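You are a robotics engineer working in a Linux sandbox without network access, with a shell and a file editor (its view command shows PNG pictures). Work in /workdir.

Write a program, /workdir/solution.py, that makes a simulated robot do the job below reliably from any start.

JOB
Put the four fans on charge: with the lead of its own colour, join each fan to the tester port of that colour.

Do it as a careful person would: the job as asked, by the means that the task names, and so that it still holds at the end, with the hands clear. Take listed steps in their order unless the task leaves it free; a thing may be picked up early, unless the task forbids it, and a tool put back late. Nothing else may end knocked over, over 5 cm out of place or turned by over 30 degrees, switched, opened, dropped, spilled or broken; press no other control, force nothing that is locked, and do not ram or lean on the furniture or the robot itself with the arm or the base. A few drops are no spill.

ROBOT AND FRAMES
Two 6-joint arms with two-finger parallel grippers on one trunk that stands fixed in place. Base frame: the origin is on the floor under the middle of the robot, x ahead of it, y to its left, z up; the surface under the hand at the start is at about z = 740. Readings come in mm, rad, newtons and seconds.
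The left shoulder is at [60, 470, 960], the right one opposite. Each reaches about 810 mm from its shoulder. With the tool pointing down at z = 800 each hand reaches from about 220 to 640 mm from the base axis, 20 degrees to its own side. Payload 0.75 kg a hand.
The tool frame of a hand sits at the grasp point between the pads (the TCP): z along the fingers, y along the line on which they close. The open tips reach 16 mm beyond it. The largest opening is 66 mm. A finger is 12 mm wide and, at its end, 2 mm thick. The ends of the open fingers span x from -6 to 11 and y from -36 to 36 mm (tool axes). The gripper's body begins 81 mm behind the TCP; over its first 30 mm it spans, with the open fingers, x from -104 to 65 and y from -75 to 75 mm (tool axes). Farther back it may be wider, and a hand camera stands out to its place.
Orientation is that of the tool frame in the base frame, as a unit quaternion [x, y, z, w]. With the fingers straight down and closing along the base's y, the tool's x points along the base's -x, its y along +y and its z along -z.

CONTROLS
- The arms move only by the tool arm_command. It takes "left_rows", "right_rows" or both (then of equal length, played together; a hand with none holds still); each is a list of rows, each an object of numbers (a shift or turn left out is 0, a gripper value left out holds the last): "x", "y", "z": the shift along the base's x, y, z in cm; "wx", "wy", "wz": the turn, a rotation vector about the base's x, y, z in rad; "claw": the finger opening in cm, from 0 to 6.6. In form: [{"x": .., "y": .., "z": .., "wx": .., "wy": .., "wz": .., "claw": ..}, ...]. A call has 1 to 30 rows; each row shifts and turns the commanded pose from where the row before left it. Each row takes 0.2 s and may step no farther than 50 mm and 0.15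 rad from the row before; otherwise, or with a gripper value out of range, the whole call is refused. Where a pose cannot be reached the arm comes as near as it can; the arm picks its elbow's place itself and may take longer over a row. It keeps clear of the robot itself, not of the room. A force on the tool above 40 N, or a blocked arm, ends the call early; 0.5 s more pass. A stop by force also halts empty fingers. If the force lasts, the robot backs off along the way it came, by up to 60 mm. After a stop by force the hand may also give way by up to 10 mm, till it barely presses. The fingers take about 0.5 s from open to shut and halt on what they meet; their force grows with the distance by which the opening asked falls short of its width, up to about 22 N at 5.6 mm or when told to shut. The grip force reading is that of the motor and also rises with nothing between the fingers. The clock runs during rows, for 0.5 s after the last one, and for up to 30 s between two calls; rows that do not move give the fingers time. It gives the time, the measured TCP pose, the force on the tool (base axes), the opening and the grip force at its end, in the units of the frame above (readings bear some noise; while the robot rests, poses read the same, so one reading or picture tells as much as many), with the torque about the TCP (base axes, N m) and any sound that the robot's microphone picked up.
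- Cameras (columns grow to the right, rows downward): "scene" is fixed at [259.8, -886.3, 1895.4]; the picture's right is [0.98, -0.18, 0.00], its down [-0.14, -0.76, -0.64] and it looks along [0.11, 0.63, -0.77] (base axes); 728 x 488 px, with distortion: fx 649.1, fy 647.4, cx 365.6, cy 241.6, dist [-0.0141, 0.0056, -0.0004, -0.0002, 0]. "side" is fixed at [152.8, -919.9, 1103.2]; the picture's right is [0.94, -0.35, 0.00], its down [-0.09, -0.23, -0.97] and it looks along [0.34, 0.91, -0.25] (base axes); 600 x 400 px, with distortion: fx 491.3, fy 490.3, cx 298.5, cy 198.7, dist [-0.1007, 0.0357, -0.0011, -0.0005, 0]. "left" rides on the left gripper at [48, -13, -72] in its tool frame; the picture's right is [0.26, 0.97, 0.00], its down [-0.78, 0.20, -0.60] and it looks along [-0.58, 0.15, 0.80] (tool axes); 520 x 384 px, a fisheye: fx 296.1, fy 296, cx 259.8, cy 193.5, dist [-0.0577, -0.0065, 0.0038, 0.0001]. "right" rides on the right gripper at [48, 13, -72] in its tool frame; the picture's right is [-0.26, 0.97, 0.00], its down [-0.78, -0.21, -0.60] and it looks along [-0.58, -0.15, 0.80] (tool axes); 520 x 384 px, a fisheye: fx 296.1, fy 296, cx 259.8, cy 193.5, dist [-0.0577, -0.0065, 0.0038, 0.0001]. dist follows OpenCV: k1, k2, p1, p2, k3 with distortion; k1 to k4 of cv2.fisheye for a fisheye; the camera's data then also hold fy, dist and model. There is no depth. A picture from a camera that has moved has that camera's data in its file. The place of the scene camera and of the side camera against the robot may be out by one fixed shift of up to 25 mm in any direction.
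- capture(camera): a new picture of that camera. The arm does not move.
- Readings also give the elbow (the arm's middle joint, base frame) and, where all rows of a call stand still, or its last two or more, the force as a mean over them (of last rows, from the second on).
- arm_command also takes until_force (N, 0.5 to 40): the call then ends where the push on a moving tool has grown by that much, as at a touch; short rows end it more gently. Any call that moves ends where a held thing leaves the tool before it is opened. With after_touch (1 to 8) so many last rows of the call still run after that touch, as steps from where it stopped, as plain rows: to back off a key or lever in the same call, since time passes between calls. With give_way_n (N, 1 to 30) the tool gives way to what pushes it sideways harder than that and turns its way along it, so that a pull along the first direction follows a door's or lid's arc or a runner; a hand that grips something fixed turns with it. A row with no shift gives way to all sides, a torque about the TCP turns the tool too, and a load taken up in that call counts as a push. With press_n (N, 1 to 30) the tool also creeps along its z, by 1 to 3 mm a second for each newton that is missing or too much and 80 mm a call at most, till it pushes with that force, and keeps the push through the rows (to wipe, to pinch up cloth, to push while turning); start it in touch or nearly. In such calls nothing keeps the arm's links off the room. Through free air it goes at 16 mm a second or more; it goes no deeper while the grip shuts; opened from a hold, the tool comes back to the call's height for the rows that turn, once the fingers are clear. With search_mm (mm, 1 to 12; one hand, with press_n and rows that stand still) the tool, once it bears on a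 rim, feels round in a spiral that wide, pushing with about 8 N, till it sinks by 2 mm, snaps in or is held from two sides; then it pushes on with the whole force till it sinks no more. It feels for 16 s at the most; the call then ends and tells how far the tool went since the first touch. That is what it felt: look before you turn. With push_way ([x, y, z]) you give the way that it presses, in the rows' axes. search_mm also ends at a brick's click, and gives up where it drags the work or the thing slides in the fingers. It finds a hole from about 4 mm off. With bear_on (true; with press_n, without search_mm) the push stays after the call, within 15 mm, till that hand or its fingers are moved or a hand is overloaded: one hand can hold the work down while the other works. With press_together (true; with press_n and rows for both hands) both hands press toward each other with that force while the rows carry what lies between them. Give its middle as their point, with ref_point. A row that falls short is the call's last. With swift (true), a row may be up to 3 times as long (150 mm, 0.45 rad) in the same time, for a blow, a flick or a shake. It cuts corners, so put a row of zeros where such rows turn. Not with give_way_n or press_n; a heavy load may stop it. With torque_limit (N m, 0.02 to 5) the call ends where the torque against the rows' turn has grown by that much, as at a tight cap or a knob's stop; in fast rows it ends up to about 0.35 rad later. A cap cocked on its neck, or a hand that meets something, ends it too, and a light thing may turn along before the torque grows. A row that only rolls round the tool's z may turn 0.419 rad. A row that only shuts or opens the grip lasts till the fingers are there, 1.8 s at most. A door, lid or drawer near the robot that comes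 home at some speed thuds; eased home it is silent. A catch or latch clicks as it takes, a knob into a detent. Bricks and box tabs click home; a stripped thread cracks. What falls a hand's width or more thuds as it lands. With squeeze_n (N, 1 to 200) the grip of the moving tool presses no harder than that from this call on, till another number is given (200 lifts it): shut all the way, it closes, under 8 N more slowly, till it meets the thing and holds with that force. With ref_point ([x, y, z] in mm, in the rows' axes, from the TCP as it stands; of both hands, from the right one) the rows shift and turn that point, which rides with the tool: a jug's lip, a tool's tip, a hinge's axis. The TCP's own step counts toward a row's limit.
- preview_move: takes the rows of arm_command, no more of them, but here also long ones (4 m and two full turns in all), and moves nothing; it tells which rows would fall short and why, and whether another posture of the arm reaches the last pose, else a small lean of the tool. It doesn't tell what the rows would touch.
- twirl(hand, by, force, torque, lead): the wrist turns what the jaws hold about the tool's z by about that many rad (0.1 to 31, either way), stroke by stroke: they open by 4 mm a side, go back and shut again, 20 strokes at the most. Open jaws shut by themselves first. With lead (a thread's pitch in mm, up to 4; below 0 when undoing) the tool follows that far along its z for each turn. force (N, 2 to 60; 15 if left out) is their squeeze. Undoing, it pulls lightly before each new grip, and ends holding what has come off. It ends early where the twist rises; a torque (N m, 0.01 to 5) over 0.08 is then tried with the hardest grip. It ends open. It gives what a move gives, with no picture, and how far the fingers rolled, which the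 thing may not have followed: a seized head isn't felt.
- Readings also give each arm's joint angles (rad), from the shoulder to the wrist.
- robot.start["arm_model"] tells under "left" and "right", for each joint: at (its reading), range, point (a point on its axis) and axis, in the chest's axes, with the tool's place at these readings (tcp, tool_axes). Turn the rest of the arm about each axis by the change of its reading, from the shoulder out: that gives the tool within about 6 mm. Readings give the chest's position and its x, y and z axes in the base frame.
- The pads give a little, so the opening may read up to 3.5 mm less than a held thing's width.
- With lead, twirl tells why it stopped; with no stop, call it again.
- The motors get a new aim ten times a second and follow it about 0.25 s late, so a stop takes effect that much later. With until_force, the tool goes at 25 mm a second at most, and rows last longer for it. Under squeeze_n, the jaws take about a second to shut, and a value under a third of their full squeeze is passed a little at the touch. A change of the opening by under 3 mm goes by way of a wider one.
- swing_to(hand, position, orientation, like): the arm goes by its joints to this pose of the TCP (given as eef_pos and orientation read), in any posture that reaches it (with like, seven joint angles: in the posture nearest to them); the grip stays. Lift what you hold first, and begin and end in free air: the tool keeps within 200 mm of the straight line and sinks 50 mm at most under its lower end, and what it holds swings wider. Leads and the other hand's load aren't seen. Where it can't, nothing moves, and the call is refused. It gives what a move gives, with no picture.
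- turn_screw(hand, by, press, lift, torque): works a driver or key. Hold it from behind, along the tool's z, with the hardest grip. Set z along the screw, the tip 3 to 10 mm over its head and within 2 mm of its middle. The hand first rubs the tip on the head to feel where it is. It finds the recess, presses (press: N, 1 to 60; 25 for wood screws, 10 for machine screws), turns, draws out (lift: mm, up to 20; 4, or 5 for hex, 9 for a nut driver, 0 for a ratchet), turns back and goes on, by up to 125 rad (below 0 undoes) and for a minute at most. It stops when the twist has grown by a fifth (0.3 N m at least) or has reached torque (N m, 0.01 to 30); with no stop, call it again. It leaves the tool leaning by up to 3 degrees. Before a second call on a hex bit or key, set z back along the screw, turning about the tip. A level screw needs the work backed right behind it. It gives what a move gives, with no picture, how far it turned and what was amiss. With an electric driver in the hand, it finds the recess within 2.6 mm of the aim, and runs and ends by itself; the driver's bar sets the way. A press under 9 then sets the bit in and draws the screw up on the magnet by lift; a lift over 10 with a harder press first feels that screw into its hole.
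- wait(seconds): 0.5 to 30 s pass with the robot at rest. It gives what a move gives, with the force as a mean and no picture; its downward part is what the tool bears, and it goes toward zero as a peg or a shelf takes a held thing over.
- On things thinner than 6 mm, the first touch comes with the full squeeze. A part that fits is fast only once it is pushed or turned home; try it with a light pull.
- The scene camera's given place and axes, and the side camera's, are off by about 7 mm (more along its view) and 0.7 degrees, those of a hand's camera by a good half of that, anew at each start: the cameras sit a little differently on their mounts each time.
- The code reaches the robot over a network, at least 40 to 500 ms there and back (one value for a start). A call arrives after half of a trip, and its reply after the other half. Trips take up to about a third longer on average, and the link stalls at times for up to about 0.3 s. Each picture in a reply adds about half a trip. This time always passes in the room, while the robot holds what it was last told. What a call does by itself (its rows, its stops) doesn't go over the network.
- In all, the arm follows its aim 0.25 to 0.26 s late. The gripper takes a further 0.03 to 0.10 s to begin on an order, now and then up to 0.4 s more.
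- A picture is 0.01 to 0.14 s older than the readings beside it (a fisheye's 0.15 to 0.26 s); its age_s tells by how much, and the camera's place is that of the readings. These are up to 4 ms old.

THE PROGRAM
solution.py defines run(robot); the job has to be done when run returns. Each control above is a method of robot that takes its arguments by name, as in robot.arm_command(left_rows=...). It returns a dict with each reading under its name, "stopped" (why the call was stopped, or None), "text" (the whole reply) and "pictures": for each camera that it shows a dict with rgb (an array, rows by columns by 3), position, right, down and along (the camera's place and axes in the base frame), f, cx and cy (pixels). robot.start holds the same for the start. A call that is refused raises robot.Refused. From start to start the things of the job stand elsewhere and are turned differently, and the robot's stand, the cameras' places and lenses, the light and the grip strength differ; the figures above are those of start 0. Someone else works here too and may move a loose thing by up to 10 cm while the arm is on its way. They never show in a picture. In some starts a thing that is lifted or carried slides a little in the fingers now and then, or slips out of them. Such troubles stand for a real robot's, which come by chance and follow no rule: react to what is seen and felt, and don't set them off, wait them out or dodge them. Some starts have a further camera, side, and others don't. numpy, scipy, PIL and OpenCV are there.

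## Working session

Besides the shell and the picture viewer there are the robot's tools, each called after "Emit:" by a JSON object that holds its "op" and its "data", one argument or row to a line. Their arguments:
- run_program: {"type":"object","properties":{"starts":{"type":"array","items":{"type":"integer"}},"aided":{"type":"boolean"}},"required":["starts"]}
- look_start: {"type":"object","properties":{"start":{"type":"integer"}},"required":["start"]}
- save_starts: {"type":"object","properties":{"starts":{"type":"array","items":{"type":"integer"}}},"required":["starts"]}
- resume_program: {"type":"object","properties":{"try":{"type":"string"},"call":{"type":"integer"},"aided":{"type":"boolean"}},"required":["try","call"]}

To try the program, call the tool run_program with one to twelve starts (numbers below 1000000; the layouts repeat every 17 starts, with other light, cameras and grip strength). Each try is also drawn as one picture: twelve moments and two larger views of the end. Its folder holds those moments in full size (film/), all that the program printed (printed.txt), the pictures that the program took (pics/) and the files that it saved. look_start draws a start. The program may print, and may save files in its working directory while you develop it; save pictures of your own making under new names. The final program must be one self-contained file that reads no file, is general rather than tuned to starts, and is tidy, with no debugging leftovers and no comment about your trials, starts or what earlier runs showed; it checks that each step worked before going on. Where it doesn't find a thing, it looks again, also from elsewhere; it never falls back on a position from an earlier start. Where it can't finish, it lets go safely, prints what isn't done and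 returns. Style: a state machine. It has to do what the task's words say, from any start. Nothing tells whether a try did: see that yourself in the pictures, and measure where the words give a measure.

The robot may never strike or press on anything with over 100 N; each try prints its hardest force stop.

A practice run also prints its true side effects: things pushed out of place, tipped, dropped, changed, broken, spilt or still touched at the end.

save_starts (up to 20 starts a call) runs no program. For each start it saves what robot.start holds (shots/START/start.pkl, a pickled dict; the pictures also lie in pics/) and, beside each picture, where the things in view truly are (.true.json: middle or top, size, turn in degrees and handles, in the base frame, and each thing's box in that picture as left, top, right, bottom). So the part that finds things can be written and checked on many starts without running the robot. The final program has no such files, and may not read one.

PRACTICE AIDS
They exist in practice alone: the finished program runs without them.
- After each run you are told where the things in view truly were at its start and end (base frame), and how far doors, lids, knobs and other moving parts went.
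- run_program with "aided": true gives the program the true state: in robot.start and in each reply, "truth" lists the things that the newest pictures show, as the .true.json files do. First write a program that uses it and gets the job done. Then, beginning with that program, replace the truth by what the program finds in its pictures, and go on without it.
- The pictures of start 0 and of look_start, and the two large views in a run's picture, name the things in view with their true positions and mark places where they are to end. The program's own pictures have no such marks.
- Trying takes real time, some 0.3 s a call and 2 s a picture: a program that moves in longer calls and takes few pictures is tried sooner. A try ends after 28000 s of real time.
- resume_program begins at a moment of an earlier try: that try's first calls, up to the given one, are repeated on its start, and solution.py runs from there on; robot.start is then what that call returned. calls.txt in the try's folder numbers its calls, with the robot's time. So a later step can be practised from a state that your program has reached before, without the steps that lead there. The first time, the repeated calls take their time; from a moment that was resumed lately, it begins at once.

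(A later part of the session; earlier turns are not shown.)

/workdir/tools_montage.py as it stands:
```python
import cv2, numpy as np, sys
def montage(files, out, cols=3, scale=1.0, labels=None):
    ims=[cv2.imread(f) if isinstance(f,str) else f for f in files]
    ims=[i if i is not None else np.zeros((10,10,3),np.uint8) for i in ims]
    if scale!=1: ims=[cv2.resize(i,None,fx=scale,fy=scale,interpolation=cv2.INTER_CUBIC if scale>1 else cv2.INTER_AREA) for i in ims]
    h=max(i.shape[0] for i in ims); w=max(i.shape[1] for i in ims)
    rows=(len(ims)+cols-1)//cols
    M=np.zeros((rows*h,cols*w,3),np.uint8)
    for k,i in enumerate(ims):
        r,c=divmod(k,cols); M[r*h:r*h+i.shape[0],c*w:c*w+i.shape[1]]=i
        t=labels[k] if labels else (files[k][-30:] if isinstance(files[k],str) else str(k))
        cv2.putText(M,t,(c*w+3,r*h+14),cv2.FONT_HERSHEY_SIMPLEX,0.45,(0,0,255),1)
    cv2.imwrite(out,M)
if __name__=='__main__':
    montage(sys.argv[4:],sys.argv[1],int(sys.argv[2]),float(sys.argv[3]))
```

View /workdir/v/m.png

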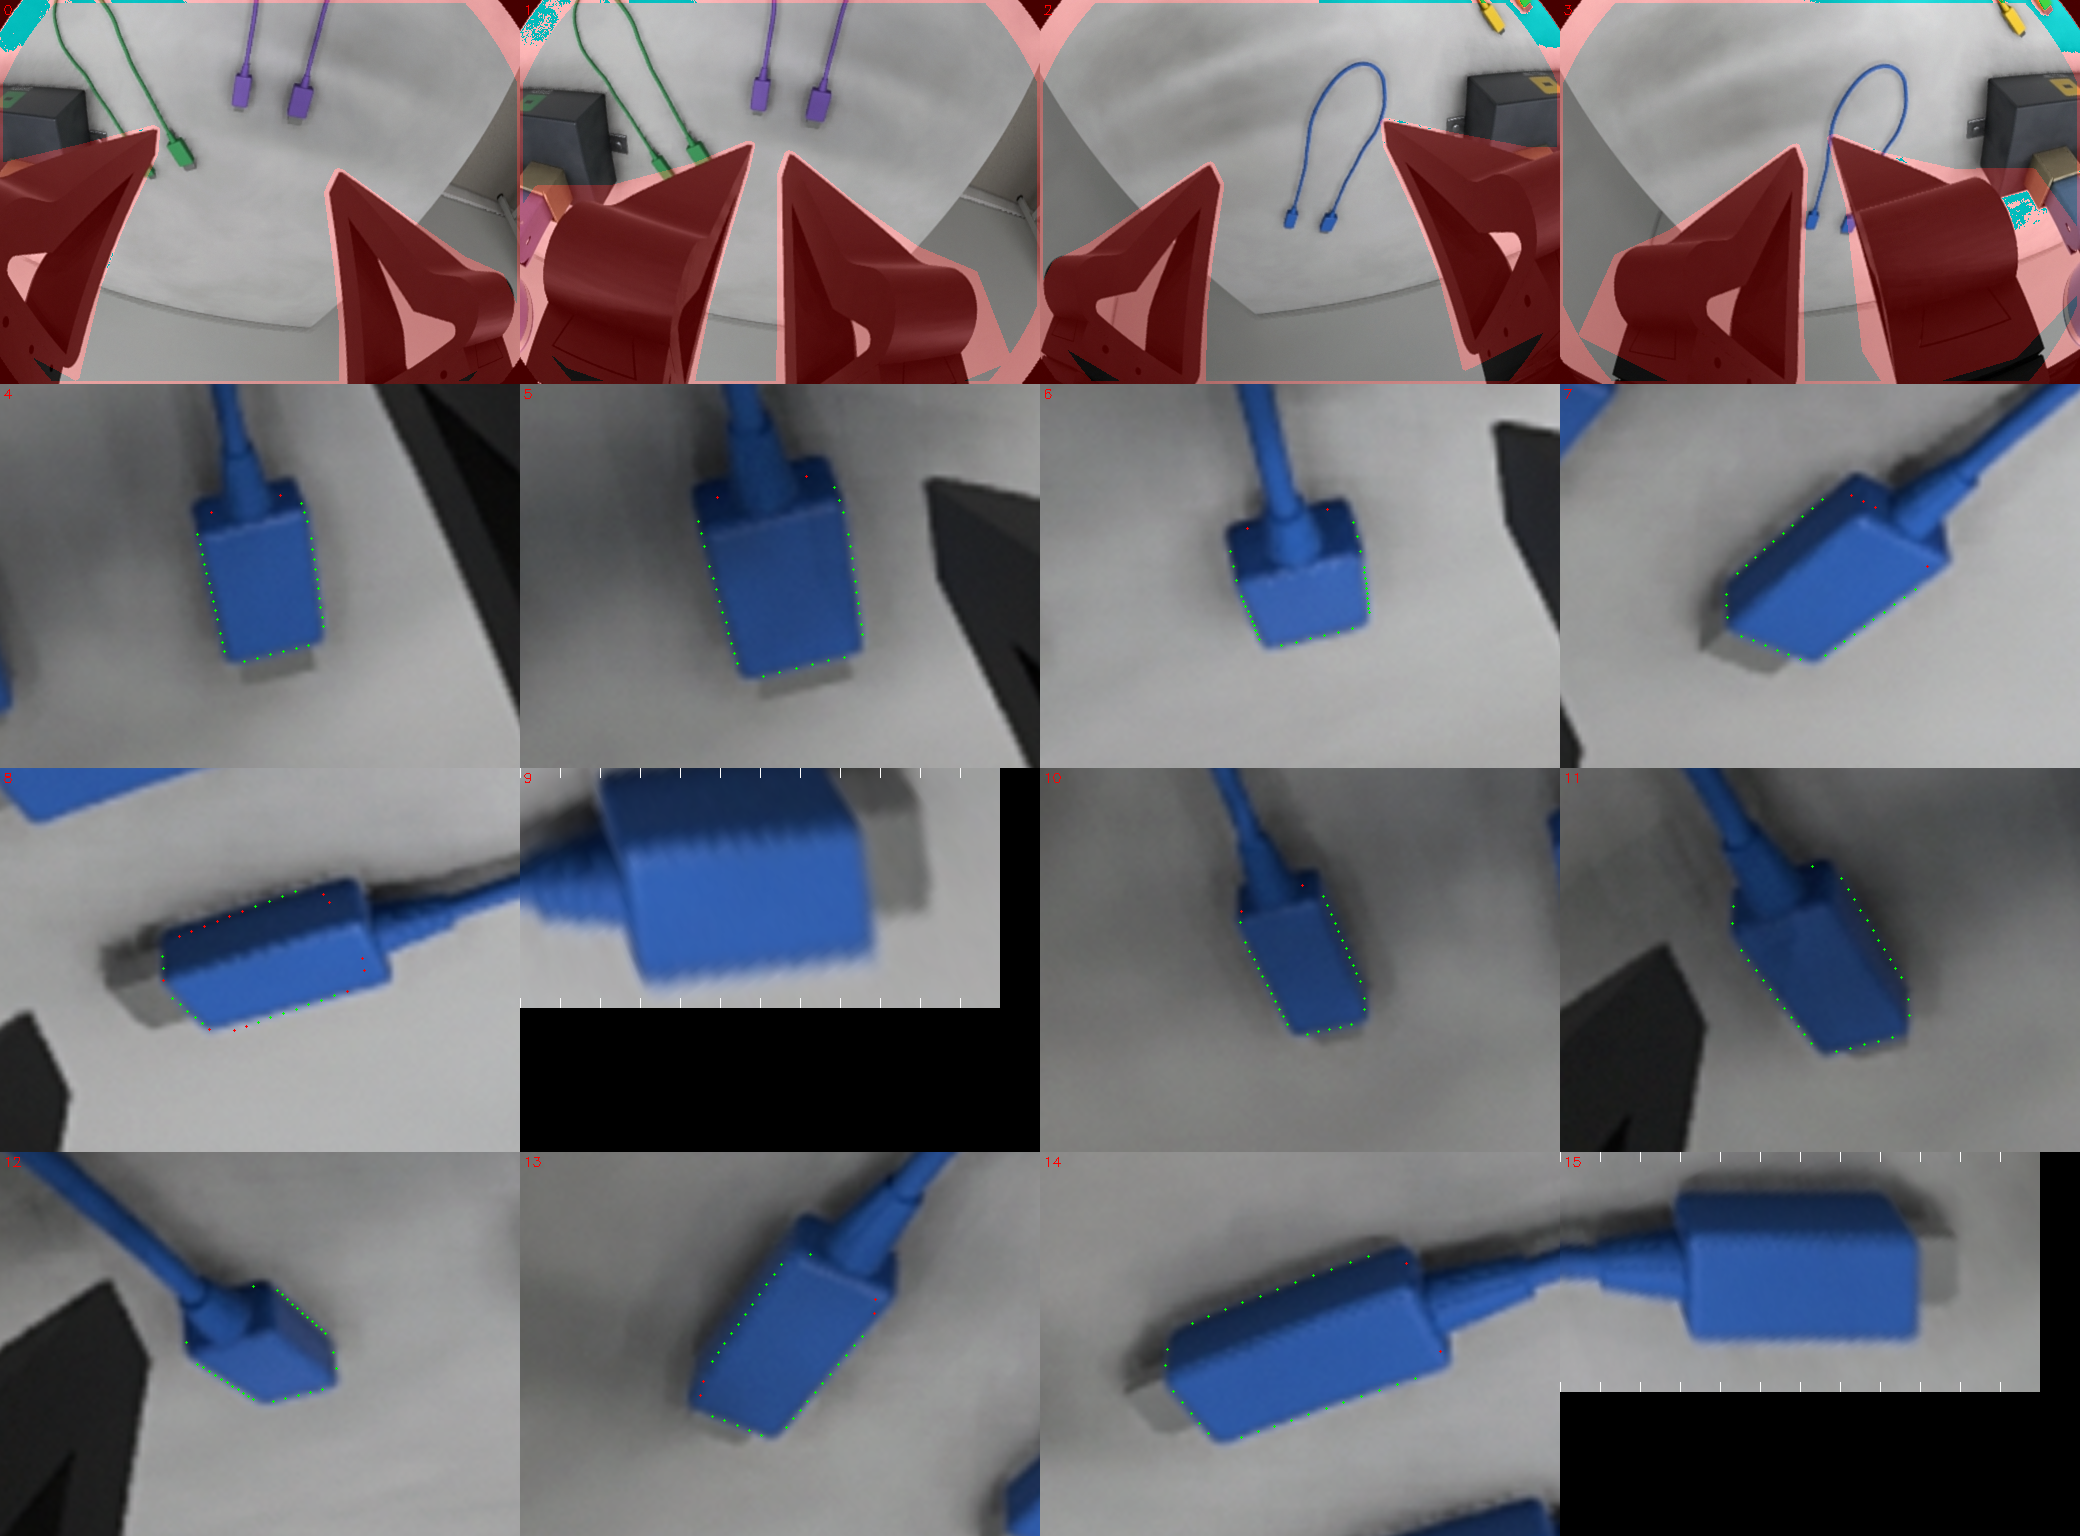

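```bash
cd /workdir && ls && wc -l src/*.py dev/*.py && cat src/a_base.py
```

```text
dev
pics
runs
shots
solution.py
src
start0
tools_montage.py
v
  104 src/a_base.py
  156 src/b_view.py
  105 src/c_models.py
  218 src/d_arm.py
   63 dev/ba0.py
   34 dev/ba1.py
  101 dev/ba2.py
   53 dev/base.py
   38 dev/cam.py
   19 dev/col.py
   21 dev/fing.py
   36 dev/fing2.py
   51 dev/fing3.py
   25 dev/fr.py
   32 dev/kin.py
   20 dev/lib.py
   18 dev/stiff.py
   49 dev/t1.py
   30 dev/vis.py
 1173 total
"""Join each of four fans to the tester port of its colour with the lead of that colour.

All places are in the bench frame: the origin lies on the table under the middle of the tester's
front, x points into the tester, y to the left and z up. Units are mm and rad. Each arm finds this
frame with its own camera and learns from it how far its readings are off.
"""
from collections import namedtuple

import cv2
import numpy as np
from scipy.ndimage import gaussian_filter1d
from scipy.spatial.transform import Rotation

TABLE_Z = 740.0
HUES = {"green": 139, "purple": 260, "blue": 218, "yellow": 47}
CHROMA = {"green": (-0.6, 1.0, -0.4), "purple": (0.1, -1.0, 0.9),
          "blue": (-0.9, -0.1, 1.0), "yellow": (0.65, 0.35, -1.0)}
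LIGHT = (1 / 3, 1 / 3, 1 / 3)
DARK = (-1 / 3, -1 / 3, -1 / 3)
X, Y, Z = np.eye(3)

# The tester, its ports, and the fans in their holders.
TESTER_DEPTH, TESTER_HALF, TESTER_TOP = 110.0, 215.0, 55.1
PORT_YS, PORT_Z, PORT_RIM = (125.0, 42.0, -42.0, -125.0), 30.7, (7.31, 3.47)
PLATE_HALF, PLATE_ZS = 19.09, (15.12, 47.18)
LABEL_XS = (12.36, 31.15)
FAN_YS = (159.0, 53.0, -53.0, -159.0)
HOLDER_XS, HOLDER_HALF, HOLDER_TOP = (59.83, 103.44), 27.44, 93.0
HANDLE_XS, HANDLE_HALF, HANDLE_ROUND = (65.5, 97.4), 21.61, 3.0
SOCKET_Z, SOCKET_HOLE = 130.7, (4.79, 1.72)
LAMP_Y, LAMP_Z, LAMP_RADIUS = 13.66, 126.84, 1.86
HEAD_XS, HEAD_Z, HEAD_RADIUS = (65.3, 115.0), 213.5, 47.84

# A plug's frame sits in the middle of its coloured body, with x toward the metal shell.
PlugShape = namedtuple("PlugShape", "length width height shell")
PLUGS = {"wide": PlugShape(25.0, 16.0, 9.0, 12.0), "narrow": PlugShape(27.0, 13.0, 8.0, 7.0)}
PLUG_ROUND, SLEEVE_LENGTH = 1.2, 10.0

# The corner of the fingertips that lies lowest when the hand leans forward (tool frame).
TIP = np.array([8.45, 0.0, 16.0])


# ---------------------------------------------------------------- geometry

def unit(v):
    v = np.asarray(v, float)
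    return v / np.maximum(np.linalg.norm(v, axis=-1, keepdims=True), 1e-12)


def turn(rotvec):
    return cv2.Rodrigues(np.asarray(rotvec, float))[0]


def frame(rotation=np.eye(3), place=(0, 0, 0)):
    pose = np.eye(4)
    pose[:3, :3], pose[:3, 3] = rotation, place
    return pose


def inverse(pose):
    return frame(pose[:3, :3].T, -pose[:3, :3].T @ pose[:3, 3])


def carry(pose, points):
    return np.asarray(points, float) @ pose[:3, :3].T + pose[:3, 3]


def nudged(pose, step):
    """The pose shifted by step[:3] and turned about its own origin by step[3:], in outer axes."""
    return frame(turn(step[3:]) @ pose[:3, :3], pose[:3, 3] + step[:3])


def shifted(pose, offset):
    return frame(pose[:3, :3], pose[:3, 3] + offset)


def step_to(goal, pose):
    """The step that nudged() needs to take the pose to the goal."""
    rotvec = Rotation.from_matrix(goal[:3, :3] @ pose[:3, :3].T).as_rotvec()
    return np.r_[goal[:3, 3] - pose[:3, 3], rotvec]


def wrap(angle):
    return (angle + np.pi) % (2 * np.pi) - np.pi


def heading(yaw):
    return np.array([np.cos(yaw), np.sin(yaw), 0.0])


def yaw_of(pose):
    return np.arctan2(pose[1, 0], pose[0, 0])


def hand_pose(tip, yaw=0.0, lean=0.0):
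    """The tool pose with the fingertips at a place, leaning from the vertical toward a heading."""
    rotation = turn(yaw * Z) @ turn(-lean * Y) @ np.diag([-1.0, 1.0, -1.0])
    return frame(rotation, np.asarray(tip, float) - rotation @ TIP)


def box_corners(xs, ys, zs):
    return np.array([(x, y, z) for x in xs for y in ys for z in zs], float)
```

```bash
cd /workdir && cat src/b_view.py src/c_models.py
```

```text
# ---------------------------------------------------------------- pictures

def white_of(rgb):
    """The colour that the grey table and walls have in this picture."""
    pixels = rgb[::4, ::4].reshape(-1, 3).astype(float)
    pixels = pixels[(pixels.mean(1) > np.percentile(pixels.mean(1), 55)) & (pixels.max(1) < 253)]
    white = np.median(pixels, 0)
    grey = pixels[np.ptp(pixels / white, axis=1) < 0.1 * (pixels / white).mean(1)]
    if len(grey) < 50:
        return white
    return np.median(grey / grey.mean(1, keepdims=True), 0) * np.median(grey.mean(1))


class View:
    """A hand camera's picture, scaled so that the table is white, with its fisheye lens."""

    def __init__(self, picture, white):
        self.image = (picture["rgb"] / white).astype(np.float32)
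        u, _, v = np.linalg.svd(np.array([picture[k] for k in ("right", "down", "along")]).T)
        self.read_pose = frame(u @ v, picture["position"])
        self.pose = self.read_pose
        self.focal = np.array([picture["f"], picture.get("fy", picture["f"])])
        self.centre = np.array([picture["cx"], picture["cy"]])
        self.dist = np.asarray(picture["dist"], float)
        self.hsv = cv2.cvtColor(cv2.GaussianBlur(self.image, (0, 0), 0.6), cv2.COLOR_RGB2HSV)
        rows, columns = np.indices(self.image.shape[:2])
        self.usable = (np.hypot(columns - self.centre[0], rows - self.centre[1]) < 280).astype(np.uint8)
        self.usable[:3], self.usable[-3:], self.usable[:, :3], self.usable[:, -3:] = 0, 0, 0, 0

    def _stretch(self, angle):
        k, a = self.dist, angle * angle
        return 1 + a * (k[0] + a * (k[1] + a * (k[2] + a * k[3])))

    def project(self, points, camera=None):
        camera = self.pose if camera is None else camera
        local = (np.asarray(points, float) - camera[:3, 3]) @ camera[:3, :3]
        radius = np.maximum(np.hypot(local[..., 0], local[..., 1]), 1e-9)
        angle = np.minimum(np.arctan2(radius, local[..., 2]), 1.5)
        return local[..., :2] * (angle * self._stretch(angle) / radius)[..., None] * self.focal + self.centre

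    def rays(self, pixels):
        flat = (np.asarray(pixels, float) - self.centre) / self.focal
        radius = np.maximum(np.linalg.norm(flat, axis=-1, keepdims=True), 1e-9)
        angle = radius
        for _ in range(10):
            angle = radius / self._stretch(angle)
        return np.concatenate([flat * np.sin(angle) / radius, np.cos(angle)], -1) @ self.pose[:3, :3].T

    def on_plane(self, pixels, axis, level):
        rays = self.rays(pixels)
        return self.pose[:3, 3] + rays * ((level - self.pose[axis, 3]) / rays[..., axis])[..., None]

    def colour_mask(self, colour, saturation=0.3):
        hue, sat, value = np.moveaxis(self.hsv, -1, 0)
        return ((np.abs(hue - HUES[colour]) < 18) & (sat > saturation) & (sat * value > 0.05)).astype(np.uint8)

    def hull_mask(self, solids, camera=None, margin=0):
        """Where convex solids, each given by points on its outline, lie in the picture."""
        mask = np.zeros(self.image.shape[:2], np.uint8)
        for points in solids:
            hull = cv2.convexHull(np.round(self.project(points, camera) * 16).astype(np.int32))
            cv2.fillConvexPoly(mask, hull, 1, shift=4)
        return grown(mask, margin)


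def disc(radius):
    return cv2.getStructuringElement(cv2.MORPH_ELLIPSE, (2 * radius + 1, 2 * radius + 1))


def grown(mask, radius):
    return cv2.dilate(mask, disc(radius)) if radius else mask


def sample(image, pixels, smooth=True):
    pixels = np.asarray(pixels, np.float32)
    grid = pixels if pixels.ndim == 3 else pixels[None]
    values = cv2.remap(image, grid[..., 0], grid[..., 1], cv2.INTER_LINEAR if smooth else cv2.INTER_NEAREST)
    return values if pixels.ndim == 3 else values[0]


class Edges:
    """Points on a model's edges. Across each, going outward, a weighted sum of colours drops."""

    def __init__(self):
        self.items = []

    def line(self, start, end, outward, colour, count, radius=0.0, group=""):
        start, end = np.asarray(start, float), np.asarray(end, float)
        for share in (np.arange(count) + 0.5) / count:
            self.items.append((start + share * (end - start), unit(end - start), outward, colour, radius, group))

    def rectangle(self, middle, half_width, half_height, colour, counts, corner, sign=1, group=""):
        for side in (1, -1):
            mid, half = middle + side * half_height * Z, (half_width - corner) * Y
            self.line(mid - half, mid + half, sign * side * Z, colour, counts[0], group=group)
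            mid, half = middle + side * half_width * Y, (half_height - corner) * Z
            self.line(mid - half, mid + half, sign * side * Y, colour, counts[1], group=group)

    def done(self):
        columns = list(zip(*self.items))
        self.point, self.along, self.outward, self.colour, self.radius = (np.array(c, float) for c in columns[:5])
        self.group = np.array(columns[5])
        return self

    def outline(self, view, camera):
        """The pixels of the points and the outward normals there."""
        across = unit(np.cross(self.along, self.point - camera[:3, 3]))
        across *= np.sign((across * self.outward).sum(1))[:, None]
        points = self.point + across * self.radius[:, None]
        pixels, ahead, beside = view.project([points, points + 0.1 * self.along, points + 0.1 * across], camera)
        normals = unit(ahead - pixels)[:, ::-1] * (1, -1)
        return pixels, normals * np.sign(((beside - pixels) * normals).sum(1))[:, None]


def find_drops(image, pixels, normals, colours, reach):
    """How far along each normal the sharpest drop lies, and how steep it is."""
    steps = np.arange(-reach - 3, reach + 3.01, 0.5)
    lines = pixels[:, None] + steps[:, None] * normals[:, None]
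    sideways = normals[:, None, ::-1] * (1, -1)
    profile = sum(sample(image, lines + k * sideways) for k in (-1, 0, 1)) / 3
    slope = -2 * gaussian_filter1d(np.einsum("nsc,nc->ns", profile, colours), 1.4, axis=1, order=1)
    inner = slope[:, 6:-6]
    peaks = (inner >= slope[:, 5:-7]) & (inner >= slope[:, 7:-5])
    score = np.where(peaks, inner * np.exp(-0.5 * (steps[6:-6] / (1.2 * reach)) ** 2), 0)
    rows, best = np.arange(len(pixels)), score.argmax(1) + 6
    before, at, after = slope[rows, best - 1], slope[rows, best], slope[rows, best + 1]
    offsets = steps[best] + 0.25 * (before - after) / np.minimum(before - 2 * at + after, -1e-6)
    return offsets, np.where(score.max(1) > 0, at, 0)


Fit = namedtuple("Fit", "step information pull seen matched")


def fit_edges(view, edges, place_camera, covariance, reaches, usable, start=None):
    """Fit the parameters of place_camera, which have this covariance about 0, to the picture's edges."""
    prior = np.linalg.inv(covariance)
    step = np.zeros(len(prior)) if start is None else np.array(start, float)
    probes = np.diag(0.01 / np.sqrt(np.diag(prior)))
    for reach in reaches:
        pixels, normals = edges.outline(view, place_camera(step))
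        offsets, steepness = find_drops(view.image, pixels, normals, edges.colour, reach)
        seen = sample(usable, pixels, smooth=False) > 0
        found = seen & (steepness > 0.022)
        jacobian = np.array([((edges.outline(view, place_camera(step + p))[0] - pixels) * normals).sum(1) / p.sum()
                             for p in probes]).T
        change = np.zeros(len(step))
        for scale in (0.6 * reach, 0.35 * reach, 0.2 * reach, 0.2 * reach):
            errors = offsets - jacobian @ change
            weights = found / (1 + (errors / (2 * scale)) ** 2) ** 2 / 0.45 ** 2
            information = jacobian.T @ (jacobian * weights[:, None])
            pull = jacobian.T @ (weights * (offsets + jacobian @ step))
            change = np.linalg.solve(information + prior, pull) - step
        step = step + change
    return Fit(step, information, pull, seen, found & (np.abs(offsets - jacobian @ change) < 0.8))


# ---------------------------------------------------------------- models of the things

def finger_edges(opening):
    edges = Edges()
    for side in (1, -1):
        front, back, heel, outer, root = np.array([
            (8.45, 0.08, 16.0), (-1.25, -0.12, 15.6), (-11.7, 2.71, -14.0), (8.45, 1.58, 16.0), (14.55, 14.13, -14.0),
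        ]) * (1, side, 1) + side * opening / 2 * Y
        edges.line(0.9 * front + 0.1 * back, 0.1 * front + 0.9 * back, Z - side * Y, DARK, 6)
        edges.line(0.9 * back + 0.1 * heel, heel, -X - side * Y, DARK, 12)
        edges.line(0.9 * outer + 0.1 * root, 0.2 * outer + 0.8 * root, X + side * Y + Z, DARK, 12)
    return edges.done()


def finger_solids(opening):
    tip = [(8.45, 0, 16), (8.45, 1.5, 16), (-1.25, -0.2, 15.6), (-1.25, 1.5, 15.6)]
    middle = [(14.6, 2.7, -14), (14.6, 14.1, -14), (-11.7, 2.6, -14), (-11.7, 14.1, -14)]
    knuckle = [(18, 4.5, -32), (18, 27, -32), (-18, 4.3, -32), (-18, 27, -32)]
    root = [(20, 5, -40), (20, 42, -40), (20, 5, -65), (20, 42, -65), (-28, 6, -60), (-28, 42, -60)]
    return [np.array(part) * (1, side, 1) + side * opening / 2 * Y
            for side in (1, -1) for part in (tip + middle, middle + knuckle, knuckle + root)]


def ring(middle, radius, count=16):
    angles = np.arange(count) * 2 * np.pi / count
    return middle + radius * (np.cos(angles)[:, None] * Y + np.sin(angles)[:, None] * Z)


def bench_solids():
    """The tester, in short pieces since the lens bends long edges, the holders and the fans."""
    cuts = np.linspace(-TESTER_HALF, TESTER_HALF, 13)
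    solids = [box_corners((0, TESTER_DEPTH), ys, (0, TESTER_TOP)) for ys in zip(cuts, cuts[1:])]
    for y in FAN_YS:
        solids.append(box_corners(HOLDER_XS, (y - HOLDER_HALF - 2, y + HOLDER_HALF + 2), (TESTER_TOP, HOLDER_TOP)))
        solids.append(box_corners(HANDLE_XS, (y - HANDLE_HALF, y + HANDLE_HALF), (HOLDER_TOP, HEAD_Z)))
        solids.append(np.vstack([ring(np.array([x, y, HEAD_Z]), HEAD_RADIUS + 1) for x in HEAD_XS]))
    return solids


def bench_edges(eye, port_colours, fan_colours):
    """The edges of the tester and of the fans that show from this place."""
    edges = Edges()
    if eye[0] < -20:
        for y, colour in zip(PORT_YS, port_colours):
            middle = np.array([0, y, np.mean(PLATE_ZS)])
            edges.rectangle(middle, PLATE_HALF, np.ptp(PLATE_ZS) / 2, CHROMA[colour], (8, 6), 4, group="plate")
            if np.linalg.norm(middle - eye) < 190:
                edges.rectangle(np.array([0, y, PORT_Z]), *PORT_RIM, CHROMA[colour], (4, 2), 1.5, -1, "port " + colour)
    if eye[2] > TESTER_TOP + 40:
        for x, outward in zip(LABEL_XS, (-X, X)):
            edges.line((x, -80, TESTER_TOP), (x, 80, TESTER_TOP), outward, LIGHT, 14, group="label")
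    for y, colour in zip(FAN_YS, fan_colours):
        wood, paint = CHROMA["yellow"], CHROMA[colour]
        if eye[2] > TESTER_TOP + 15:
            edges.line((HOLDER_XS[0], y - 25, TESTER_TOP), (HOLDER_XS[0], y + 25, TESTER_TOP), -Z, wood, 7, group="holder")
        for side in (1, -1):
            aside = side * (eye[1] - y)
            if abs(aside - HOLDER_HALF) > 3:
                foot = np.array([HOLDER_XS[int(aside > HOLDER_HALF)], y + side * HOLDER_HALF, TESTER_TOP])
                edges.line(foot + 3 * Z, foot + 33 * Z, side * Y, wood, 5, group="holder")
            half = HANDLE_HALF - HANDLE_ROUND
            x = HANDLE_XS[1] - HANDLE_ROUND if aside > half else HANDLE_XS[0] + HANDLE_ROUND
            edges.line((x, y + side * half, 102), (x, y + side * half, 145), side * Y, paint, 6, HANDLE_ROUND, "handle")
        socket = np.array([HANDLE_XS[0], y, SOCKET_Z])
        if np.linalg.norm(socket - eye) < 190:
            edges.rectangle(socket, *SOCKET_HOLE, LIGHT, (4, 1), 1.0, -1, "socket " + colour)
        middle = np.array([HEAD_XS[0], y, HEAD_Z])
        for point in ring(middle, HEAD_RADIUS, 20):
            outward = unit(point - middle)
            if (point - eye) @ outward > 0:
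                along = 0.1 * np.cross(X, outward)
                edges.line(point - along, point + along, outward, paint, 1, group="head")
    return edges.done()


def plug_edges(shape, colour, eye, count=7):
    """The outline of a plug's body from this place in the plug's frame, but for where the sleeve covers it."""
    edges, axes = Edges(), np.eye(3)
    half = np.array(shape[:3]) / 2 - PLUG_ROUND
    for run in range(3):
        a, b = (run + 1) % 3, (run + 2) % 3
        for sign_a, sign_b in ((1, 1), (1, -1), (-1, 1), (-1, -1)):
            if (sign_a * eye[a] > half[a]) != (sign_b * eye[b] > half[b]):
                outward = sign_a * axes[a] + sign_b * axes[b]
                end = 0.92 * half[run] * axes[run]
                edges.line(half * outward - end, half * outward + end, outward, CHROMA[colour],
                           max(2, round(count * half[run] / 8)), PLUG_ROUND, "xyz"[run])
    return edges.done()


def plug_body(shape):
    half = np.array(shape[:3]) / 2 - 0.3
    return box_corners(*zip(-half, half))


def plug_sleeve(shape, length=SLEEVE_LENGTH):
    back = -shape.length / 2
    return np.vstack([ring(back * X, 3.2, 8), ring((back - length) * X, 2.2, 8)])


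def plug_shell(shape):
    front = shape.length / 2
    return box_corners((front, front + shape.shell), (2 - shape.width / 2, shape.width / 2 - 2), (-2, 2))
```

```bash
cd /workdir && cat src/d_arm.py dev/lib.py dev/t1.py; cat solution.py
```

```text
# ---------------------------------------------------------------- the arms

class Chain:
    """Forward and inverse kinematics of one arm, in the base frame."""

    JOINTS = [0, 1, 3, 4, 5, 6]
    MASSES = np.array([0.8, 0.79, 0.32, 0.41, 0.115, 0.85])

    def __init__(self, start, side):
        model = start["arm_model"][side]
        chest = frame(np.array(start["chest axes"]).T, start["chest position"])
        self.rest = np.array(model["at"])[self.JOINTS]
        self.limits = np.array(model["range"])[self.JOINTS]
        self.points = carry(chest, np.array(model["point"])[self.JOINTS])
        self.axes = unit(np.array(model["axis"])[self.JOINTS] @ chest[:3, :3].T)
        u, _, v = np.linalg.svd(np.array(model["tool_axes"]).T)
        self.tool = chest @ frame(u @ v, model["tcp"])

    def forward(self, angles):
        """The tool's pose, and a point on each joint's axis and its direction."""
        pose, points, axes = np.eye(4), [], []
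        for point, axis, angle in zip(self.points, self.axes, angles - self.rest):
            points.append(carry(pose, point))
            axes.append(pose[:3, :3] @ axis)
            rotation = turn(axis * angle)
            pose = pose @ frame(rotation, point - rotation @ point)
        return pose @ self.tool, np.array(points), np.array(axes)

    def pose(self, angles):
        return self.forward(angles)[0]

    def jacobian(self, angles):
        pose, points, axes = self.forward(angles)
        return np.vstack([np.cross(axes, pose[:3, 3] - points).T, axes.T])

    def weight_torques(self, angles):
        pose, points, axes = self.forward(angles)
        middles = np.vstack([0.45 * points[:5] + 0.55 * points[1:], carry(pose, (-20, 0, -90))])
        moments = [(self.MASSES[i:, None] * (middles[i:] - points[i])).sum(0) for i in range(6)]
        return (np.cross(moments, -0.00981 * Z) * axes).sum(1)

    def inverse(self, goal, angles):
        scale = np.array([1, 1, 1, 200, 200, 200])
        for _ in range(30):
            miss = step_to(goal, self.pose(angles)) * scale
            if np.abs(miss).max() < 0.02:
                break
            jacobian = self.jacobian(angles) * scale[:, None]
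            change = np.linalg.solve(jacobian.T @ jacobian + 20 * np.eye(6), jacobian.T @ miss)
            angles = angles + change / max(1, np.abs(change).max() / 0.3)
        return angles


class Calibration:
    """A Kalman filter on what lies between an arm's readings and its true pose in the bench frame."""

    SPREAD = np.r_[0.012, 0.015, 0.015, 0.04, 0.04, 0.04,      # joint offsets
                   0.002, 0.003, 0.015, 0.015,                 # sag of four joints under weight
                   1.5, 1.5, 1.5, 0.004, 0.004, 0.004,         # place of the tool on the wrist
                   25, 25, 3, 0.004, 0.004, 0.03]              # place of the bench
    SLOP = np.diag(np.square([0.4, 0.4, 0.4, 0.0018, 0.0018, 0.0018]))

    def __init__(self, chain):
        self.chain = chain
        self.reset(np.array([0, 0, TABLE_Z]))

    def reset(self, bench_place):
        self.bench = frame(place=-np.asarray(bench_place, float))
        self.state = np.zeros(len(self.SPREAD))
        self.covariance = np.diag(self.SPREAD ** 2)

    def true_pose(self, angles, read_pose, state=None):
        state = self.state if state is None else state
        bent = angles + state[:6] + np.r_[0, state[6:10], 0] * self.chain.weight_torques(angles)
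        pose = self.chain.pose(bent) @ inverse(self.chain.pose(angles)) @ read_pose
        return nudged(np.eye(4), state[16:]) @ self.bench @ pose @ nudged(np.eye(4), state[10:16])

    def angles_for(self, goal, angles):
        """The joint readings at which the tool truly has this pose."""
        for _ in range(4):
            read = self.chain.pose(angles)
            angles = self.chain.inverse(read @ inverse(self.true_pose(angles, read)) @ goal, angles)
        return angles

    def predict(self, angles, read_pose, mount):
        """A camera's true pose and how it depends on the state."""
        pose = self.true_pose(angles, read_pose) @ mount
        columns = [step_to(self.true_pose(angles, read_pose, self.state + probe) @ mount, pose) / probe.sum()
                   for probe in np.diag(0.01 * self.SPREAD)]
        return pose, np.array(columns).T

    def update(self, jacobian, information, pull):
        blur = np.linalg.inv(np.eye(6) + information @ self.SLOP)
        self.covariance = np.linalg.inv(np.linalg.inv(self.covariance) + jacobian.T @ blur @ information @ jacobian)
        self.state = self.state + self.covariance @ jacobian.T @ blur @ pull


class Arm:
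    """Moves one arm to true poses in the bench frame, making up for its soft and sticky joints."""

    FRICTION = np.array([0.002, 0.020, 0.006, 0.002, 0.004, 0.005])
    DROOP = np.array([0.0, -0.002, -0.015, 0.01, 0.005, 0.0])

    def __init__(self, robot, side):
        self.robot, self.side = robot, side
        self.sign = 1 if side == "left" else -1
        self.chain = Chain(robot.start, side)
        self.calibration = Calibration(self.chain)
        self.note(robot.start)
        self.command = self.read_pose
        self.droop = self.DROOP.copy()
        self.slop = np.eye(4)
        picture = robot.start["pictures"].get(side) or robot.capture(camera=side)["pictures"][side]
        self.white = white_of(picture["rgb"])
        self.read_mount = inverse(self.read_pose) @ View(picture, self.white).read_pose
        self.mount = self.read_mount

    def note(self, reply):
        side = self.side
        self.reply = reply
        self.read_pose = frame(Rotation.from_quat(reply[side + "_orientation"]).as_matrix(), reply[side + "_eef_pos"])
        self.angles = np.array(reply[side + "_joint angles"])[Chain.JOINTS]
        self.opening = reply[side + "_width"]
        self.force = np.array(reply[side + "_ft_force"])

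    @property
    def pose(self):
        return self.calibration.true_pose(self.angles, self.read_pose) @ self.slop

    @property
    def tip(self):
        return carry(self.pose, TIP)

    def angles_for(self, goal, seed=None):
        return self.calibration.angles_for(goal @ inverse(self.slop), self.angles if seed is None else seed)

    def rows_through(self, commands, stride=40.0, swing=0.13):
        rows, last = [], self.command
        for command in commands:
            step = step_to(command, last)
            count = int(max(1, np.ceil(np.linalg.norm(step[:3]) / stride), np.ceil(np.linalg.norm(step[3:]) / swing)))
            values = np.r_[step[:3] / 10, step[3:]] / count
            rows += [dict(zip(("x", "y", "z", "wx", "wy", "wz"), map(float, values))) for _ in range(count)]
            last = command
        return rows

    def play(self, commands, opening=None, stride=40.0, rest=0, **options):
        """Run the commanded pose through these poses; tells whether the arm went all the way."""
        rows = self.rows_through(commands, stride) + [{"x": 0.0} for _ in range(rest)]
        if opening is not None:
            rows[0]["claw"] = float(opening) / 10
        self.command = commands[-1] if commands else self.command
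        for first in range(0, len(rows), 30):
            self.note(self.robot.arm_command(**{self.side + "_rows": rows[first:first + 30]}, **options))
            if self.reply["stopped"]:
                self.forget_command()
                return False
        return True

    def forget_command(self):
        self.command = self.chain.pose(self.angles + self.droop)

    def move(self, *goals, opening=None, stride=40.0, rest=0):
        """Go through the goals in straight lines."""
        commands, angles, pose = [], self.angles, self.pose
        for goal in goals:
            step = step_to(goal, pose)
            parts = int(max(1, np.ceil(np.linalg.norm(step[:3]) / 120), np.ceil(np.linalg.norm(step[3:]) / 0.5)))
            for share in np.arange(1, parts + 1) / parts:
                before, angles = angles, self.angles_for(nudged(pose, share * step), angles)
            lag = self.FRICTION * np.clip((angles - before) / 0.004, -1, 1)
            commands.append(self.chain.pose(angles + self.droop + lag))
            pose = goal
        done = self.play(commands, opening, stride, rest)
        if done:
            miss = angles - self.angles
            if abs(angles[4]) > 0.25 and np.abs(miss).max() < 0.05:
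                self.droop += 0.6 * miss * (np.abs(lag) >= self.FRICTION)
        return done

    def settle(self, goal, tolerance=1.0, tries=6, point=TIP):
        """Correct the joints until a point of the tool is where the goal puts it."""
        for _ in range(tries):
            if np.linalg.norm(carry(goal, point) - carry(self.pose, point)) < tolerance:
                return True
            if not self.correct(self.angles_for(goal) - self.exact_angles()):
                return False
        return np.linalg.norm(carry(goal, point) - carry(self.pose, point)) < tolerance

    def exact_angles(self):
        return self.chain.inverse(self.read_pose, self.angles)

    def correct(self, change):
        """Turn the joints by a little: first take up the friction of those that have to reverse."""
        angles = self.exact_angles()
        commanded = self.chain.inverse(self.command, angles)
        strain = commanded - angles - self.droop
        way = np.sign(change) * (np.abs(change) > 0.0007)
        slack = way * np.clip(0.9 * self.FRICTION - way * strain, 0, 2 * self.FRICTION)
        done = self.play([self.chain.pose(commanded + change + slack)])
        moved = self.exact_angles() - angles
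        slid = np.abs(moved) > 0.0025
        lag = commanded + change + slack - angles - moved - np.sign(moved) * self.FRICTION
        if done and abs(angles[4]) > 0.25:
            self.droop += 0.4 * slid * (lag - self.droop)
        return done

    def grip(self, opening, rest=2):
        self.play([], opening, rest=rest)

    def look(self):
        view = View(self.robot.capture(camera=self.side)["pictures"][self.side], self.white)
        view.read_tool = view.read_pose @ inverse(self.read_mount)
        view.pose = self.calibration.true_pose(self.angles, view.read_tool) @ self.slop @ self.mount
        view.usable &= 1 - view.hull_mask(finger_solids(self.opening), self.mount, margin=3)
        return view


import glob,sys
sys.path.insert(0,'/workdir')
for _f in sorted(glob.glob('/workdir/src/*.py')):
    exec(compile(open(_f).read(),_f,'exec'))
np.set_printoptions(precision=2,suppress=True,linewidth=200)
import pickle
from tools_montage import montage
def bgr(view,sc=1): return cv2.resize(np.clip(view.image[...,::-1]*190,0,255).astype(np.uint8),None,fx=sc,fy=sc,interpolation=cv2.INTER_CUBIC)
def dots(im,px,sc,col,r=1):
    for u in px: cv2.circle(im,tuple(np.round((u+.5)*sc-.5).astype(int).tolist()),r,col,-1)
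def overlay(view,edges,cam,fit,sc=2,im=None):
    im=bgr(view,sc) if im is None else im;px=edges.outline(view,cam)[0]
    dots(im,px[fit.matched],sc,(0,255,0));dots(im,px[fit.seen&~fit.matched],sc,(0,0,255));return im
class Rec:
    def __init__(s,robot): s.r=robot;s.start=robot.start;s.Refused=robot.Refused;s.log=[('start',{},robot.start)]
    def __getattr__(s,n):
        def f(**k):
            r=getattr(s.r,n)(**k);s.log.append((n,k,r));return r
        return f
    def dump(s): pickle.dump(s.log,open('log.pkl','wb'))
from lib import *
LG=pickle.load(open('runs/004_start0/log.pkl','rb'))
class Rb:
    start=LG[0]['r']
    def capture(s,camera): return dict(pictures={camera:s.pic})
rb=Rb();PC=['green','purple','blue','yellow'];FC=['purple','green','yellow','blue']
caps,par=pickle.load(open('dev/ba004.pkl','rb'))
ims=[]
for h,d in(('left',[7.18,3.2,-1.48,-1.31,1.21,-1.85]),('right',[4.66,1.9,-5.69,.17,1.34,1.87])):
    A=Arm(rb,h);A.calibration.reset([461.7,0,740]);A.mount=nudged(A.read_mount,np.r_[d[:3],np.array(d[3:])/200])
    print([white_of(e['pic']['rgb']).round() for e in LG if e['kind']=='cap' and e['h']==h][::3])
    first=True
    for e in [c for c in caps if c['h']==h]:
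        A.note(e['r']);rb.pic=e['pic'];v=A.look()
        pose,J=A.calibration.predict(A.angles,v.read_tool,A.mount);C=J@A.calibration.covariance@J.T+Calibration.SLOP
        st=step_to(frame(e['true'][1],e['true'][0]-[461.7,0,740]),pose)
        ed=bench_edges(pose[:3,3],PC,FC);f=fit_edges(v,ed,lambda s:nudged(pose,s),C,(6,3,2,2),v.usable,st if first else None);first=False
        A.calibration.update(J,f.information,f.pull)
        print(h,f.step[:3],np.degrees(f.step[3:]),'vs BA',(f.step-st)[:3],f.matched.sum(),f.seen.sum())
    for e in LG:
        if e.get('tag')=='finger' and e['h']==h and (e['r'][h+'_width']>60 or 10<e['r'][h+'_width']<20):
            A.note(e['r']);rb.pic=e['pic'];v=A.look();im=bgr(v);im[...,2][v.usable==0]+=70;ims.append(im)
print(A.calibration.state)
V=[]
for e in LG:
    if e.get('tag')=='plug':
        A.note(e['r']);rb.pic=e['pic'];V.append(A.look())
from scipy.optimize import least_squares
for kind,c,yaw in(('wide',[629,-392],-28),('narrow',[606,-434],-28)):
    sh=PLUGS[kind];yaw=np.radians(yaw);tr=frame(turn(yaw*Z),np.r_[np.array(c)-[461.7,0],sh.height/2]-heading(yaw)*(sh.shell-10)/2)
    data=[]
    for v in V:
        P=tr
        for it in range(2):
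            ed=plug_edges(sh,'blue',carry(inverse(P),v.pose[:3,3]));us=v.usable&(1-v.hull_mask([plug_sleeve(sh)],inverse(P)@v.pose,2))
            f=fit_edges(v,ed,lambda s:inverse(nudged(P,s))@v.pose,np.diag(np.square([5,5,3,.005,.005,.1])),(20,10,5,3) if it==0 else (3,2,2),us);P=nudged(P,f.step)
        print(kind,step_to(P,tr)[:3],np.degrees(step_to(P,tr)[3:]),f.matched.sum(),f.seen.sum())
        u=v.project(P[:3,3]).astype(int);ims.append(overlay(v,ed,inverse(P)@v.pose,f,4)[max(0,u[1]*4-192):u[1]*4+192,u[0]*4-260:u[0]*4+260])
        px,n=ed.outline(v,inverse(P)@v.pose);o,g=find_drops(v.image,px,n,ed.colour,3);data.append((v,P,px+n*o[:,None],n,f.seen&(g>.03),ed))
    def res(x):
        r=[]
        for i,(v,P,px,n,ok,ed) in enumerate(data):
            e2=Edges();e2.__dict__.update(ed.__dict__);e2.point=ed.point*(np.r_[x[0],sh.width,x[1]]/2-x[2])/(np.array(sh[:3])/2-PLUG_ROUND);e2.radius=ed.radius*0+x[2]
            r+=list((((e2.outline(v,inverse(nudged(P,np.r_[x[3+4*i:6+4*i],0,0,x[6+4*i]]))@v.pose)[0]-px)*n).sum(1))[ok])
        return np.array(r)
    s=least_squares(res,np.r_[sh.length,sh.height,1.2,np.zeros(20)],loss='soft_l1',f_scale=.3);print(kind,s.x[:3],np.median(np.abs(s.fun)),s.x[3:].reshape(-1,4)[:,2])
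    v,P=data[-1][:2];g=np.stack(np.meshgrid(np.arange(-30,30,.125),np.arange(-15,15,.125),[{'wide':2.25,'narrow':1.25}[kind]]),-1)[:,:,0]
    im=sample(bgr(v),v.project(carry(P,g)));im[:10,::40]=255;im[-10:,::40]=255;ims.append(im)
montage(ims,'v/m.png',4,1)
import sys;sys.path.insert(0,'/workdir/dev')
from base import *
def jstep(A,dq,tag):
    J=A.fk(A.q())[2];d=J@np.array(dq)
    A.path([(A.p+d[:3],Rot.from_rotvec(d[3:]).as_matrix()@A.R)],tag=tag)
def run(robot):
  try:
    LOG.append(dict(kind='start',r=robot.start))
    L=Arm(robot,'left');R=Arm(robot,'right')
    L.go([330,330,1050],toolR(0))
    y0=0
    for A,sg in((R,-1),(L,1)):
        for (x,y,z,pt,yw) in [(350,100,930,35,0),(340,60,830,40,0),(400,125,830,40,0),(420,125,800,40,0),(420,42,800,40,0),(400,45,860,40,0),(480,53,890,40,0),(480,159,890,40,0),(420,159,890,40,0),(400,250,870,35,-25),(400,0,870,35,0),(380,-20,900,25,20),(380,100,900,25,-20)]:
            A.go([x,y0+sg*y,z],toolR(pt,yw*sg),hold=1);A.cap('tester')
        A.go([400,sg*380,900],toolR(10))
        for w in (6.6,5,3.5,2.4,1.3,0.):
            A.go(A.p,A.R,claw=w,hold=3);A.cap('finger')
        A.go(A.p,A.R,claw=6.6)
        if sg<0:
            for p,R_ in (([565,-385,790],toolR(0,-28)),([600,-400,785],toolR(20,-28)),([585,-385,785],toolR(40,-28)),([600,-400,790],toolR(25,30)),([600,-420,790],toolR(30,62))):
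                A.go(p,R_,hold=1);A.cap('plug')
            A.go([500,-380,900],toolR(0))
        else:
            A.go([400,125,830],toolR(40));A.go([410,125,800],toolR(40))
            for j,st in enumerate((.004,.006,.006,.01,.01,.01)):
                e=np.eye(6)[j]*st
                for s_,n in ((1,5),(-1,10),(1,8)):
                    for i in range(n): jstep(A,e*s_,f'j{j}')
                A.go([410,125,800],toolR(40))
        A.go([350,y0+sg*150,950],toolR(20));A.go([330,sg*330,1050],toolR(0))
  finally: dump()
```

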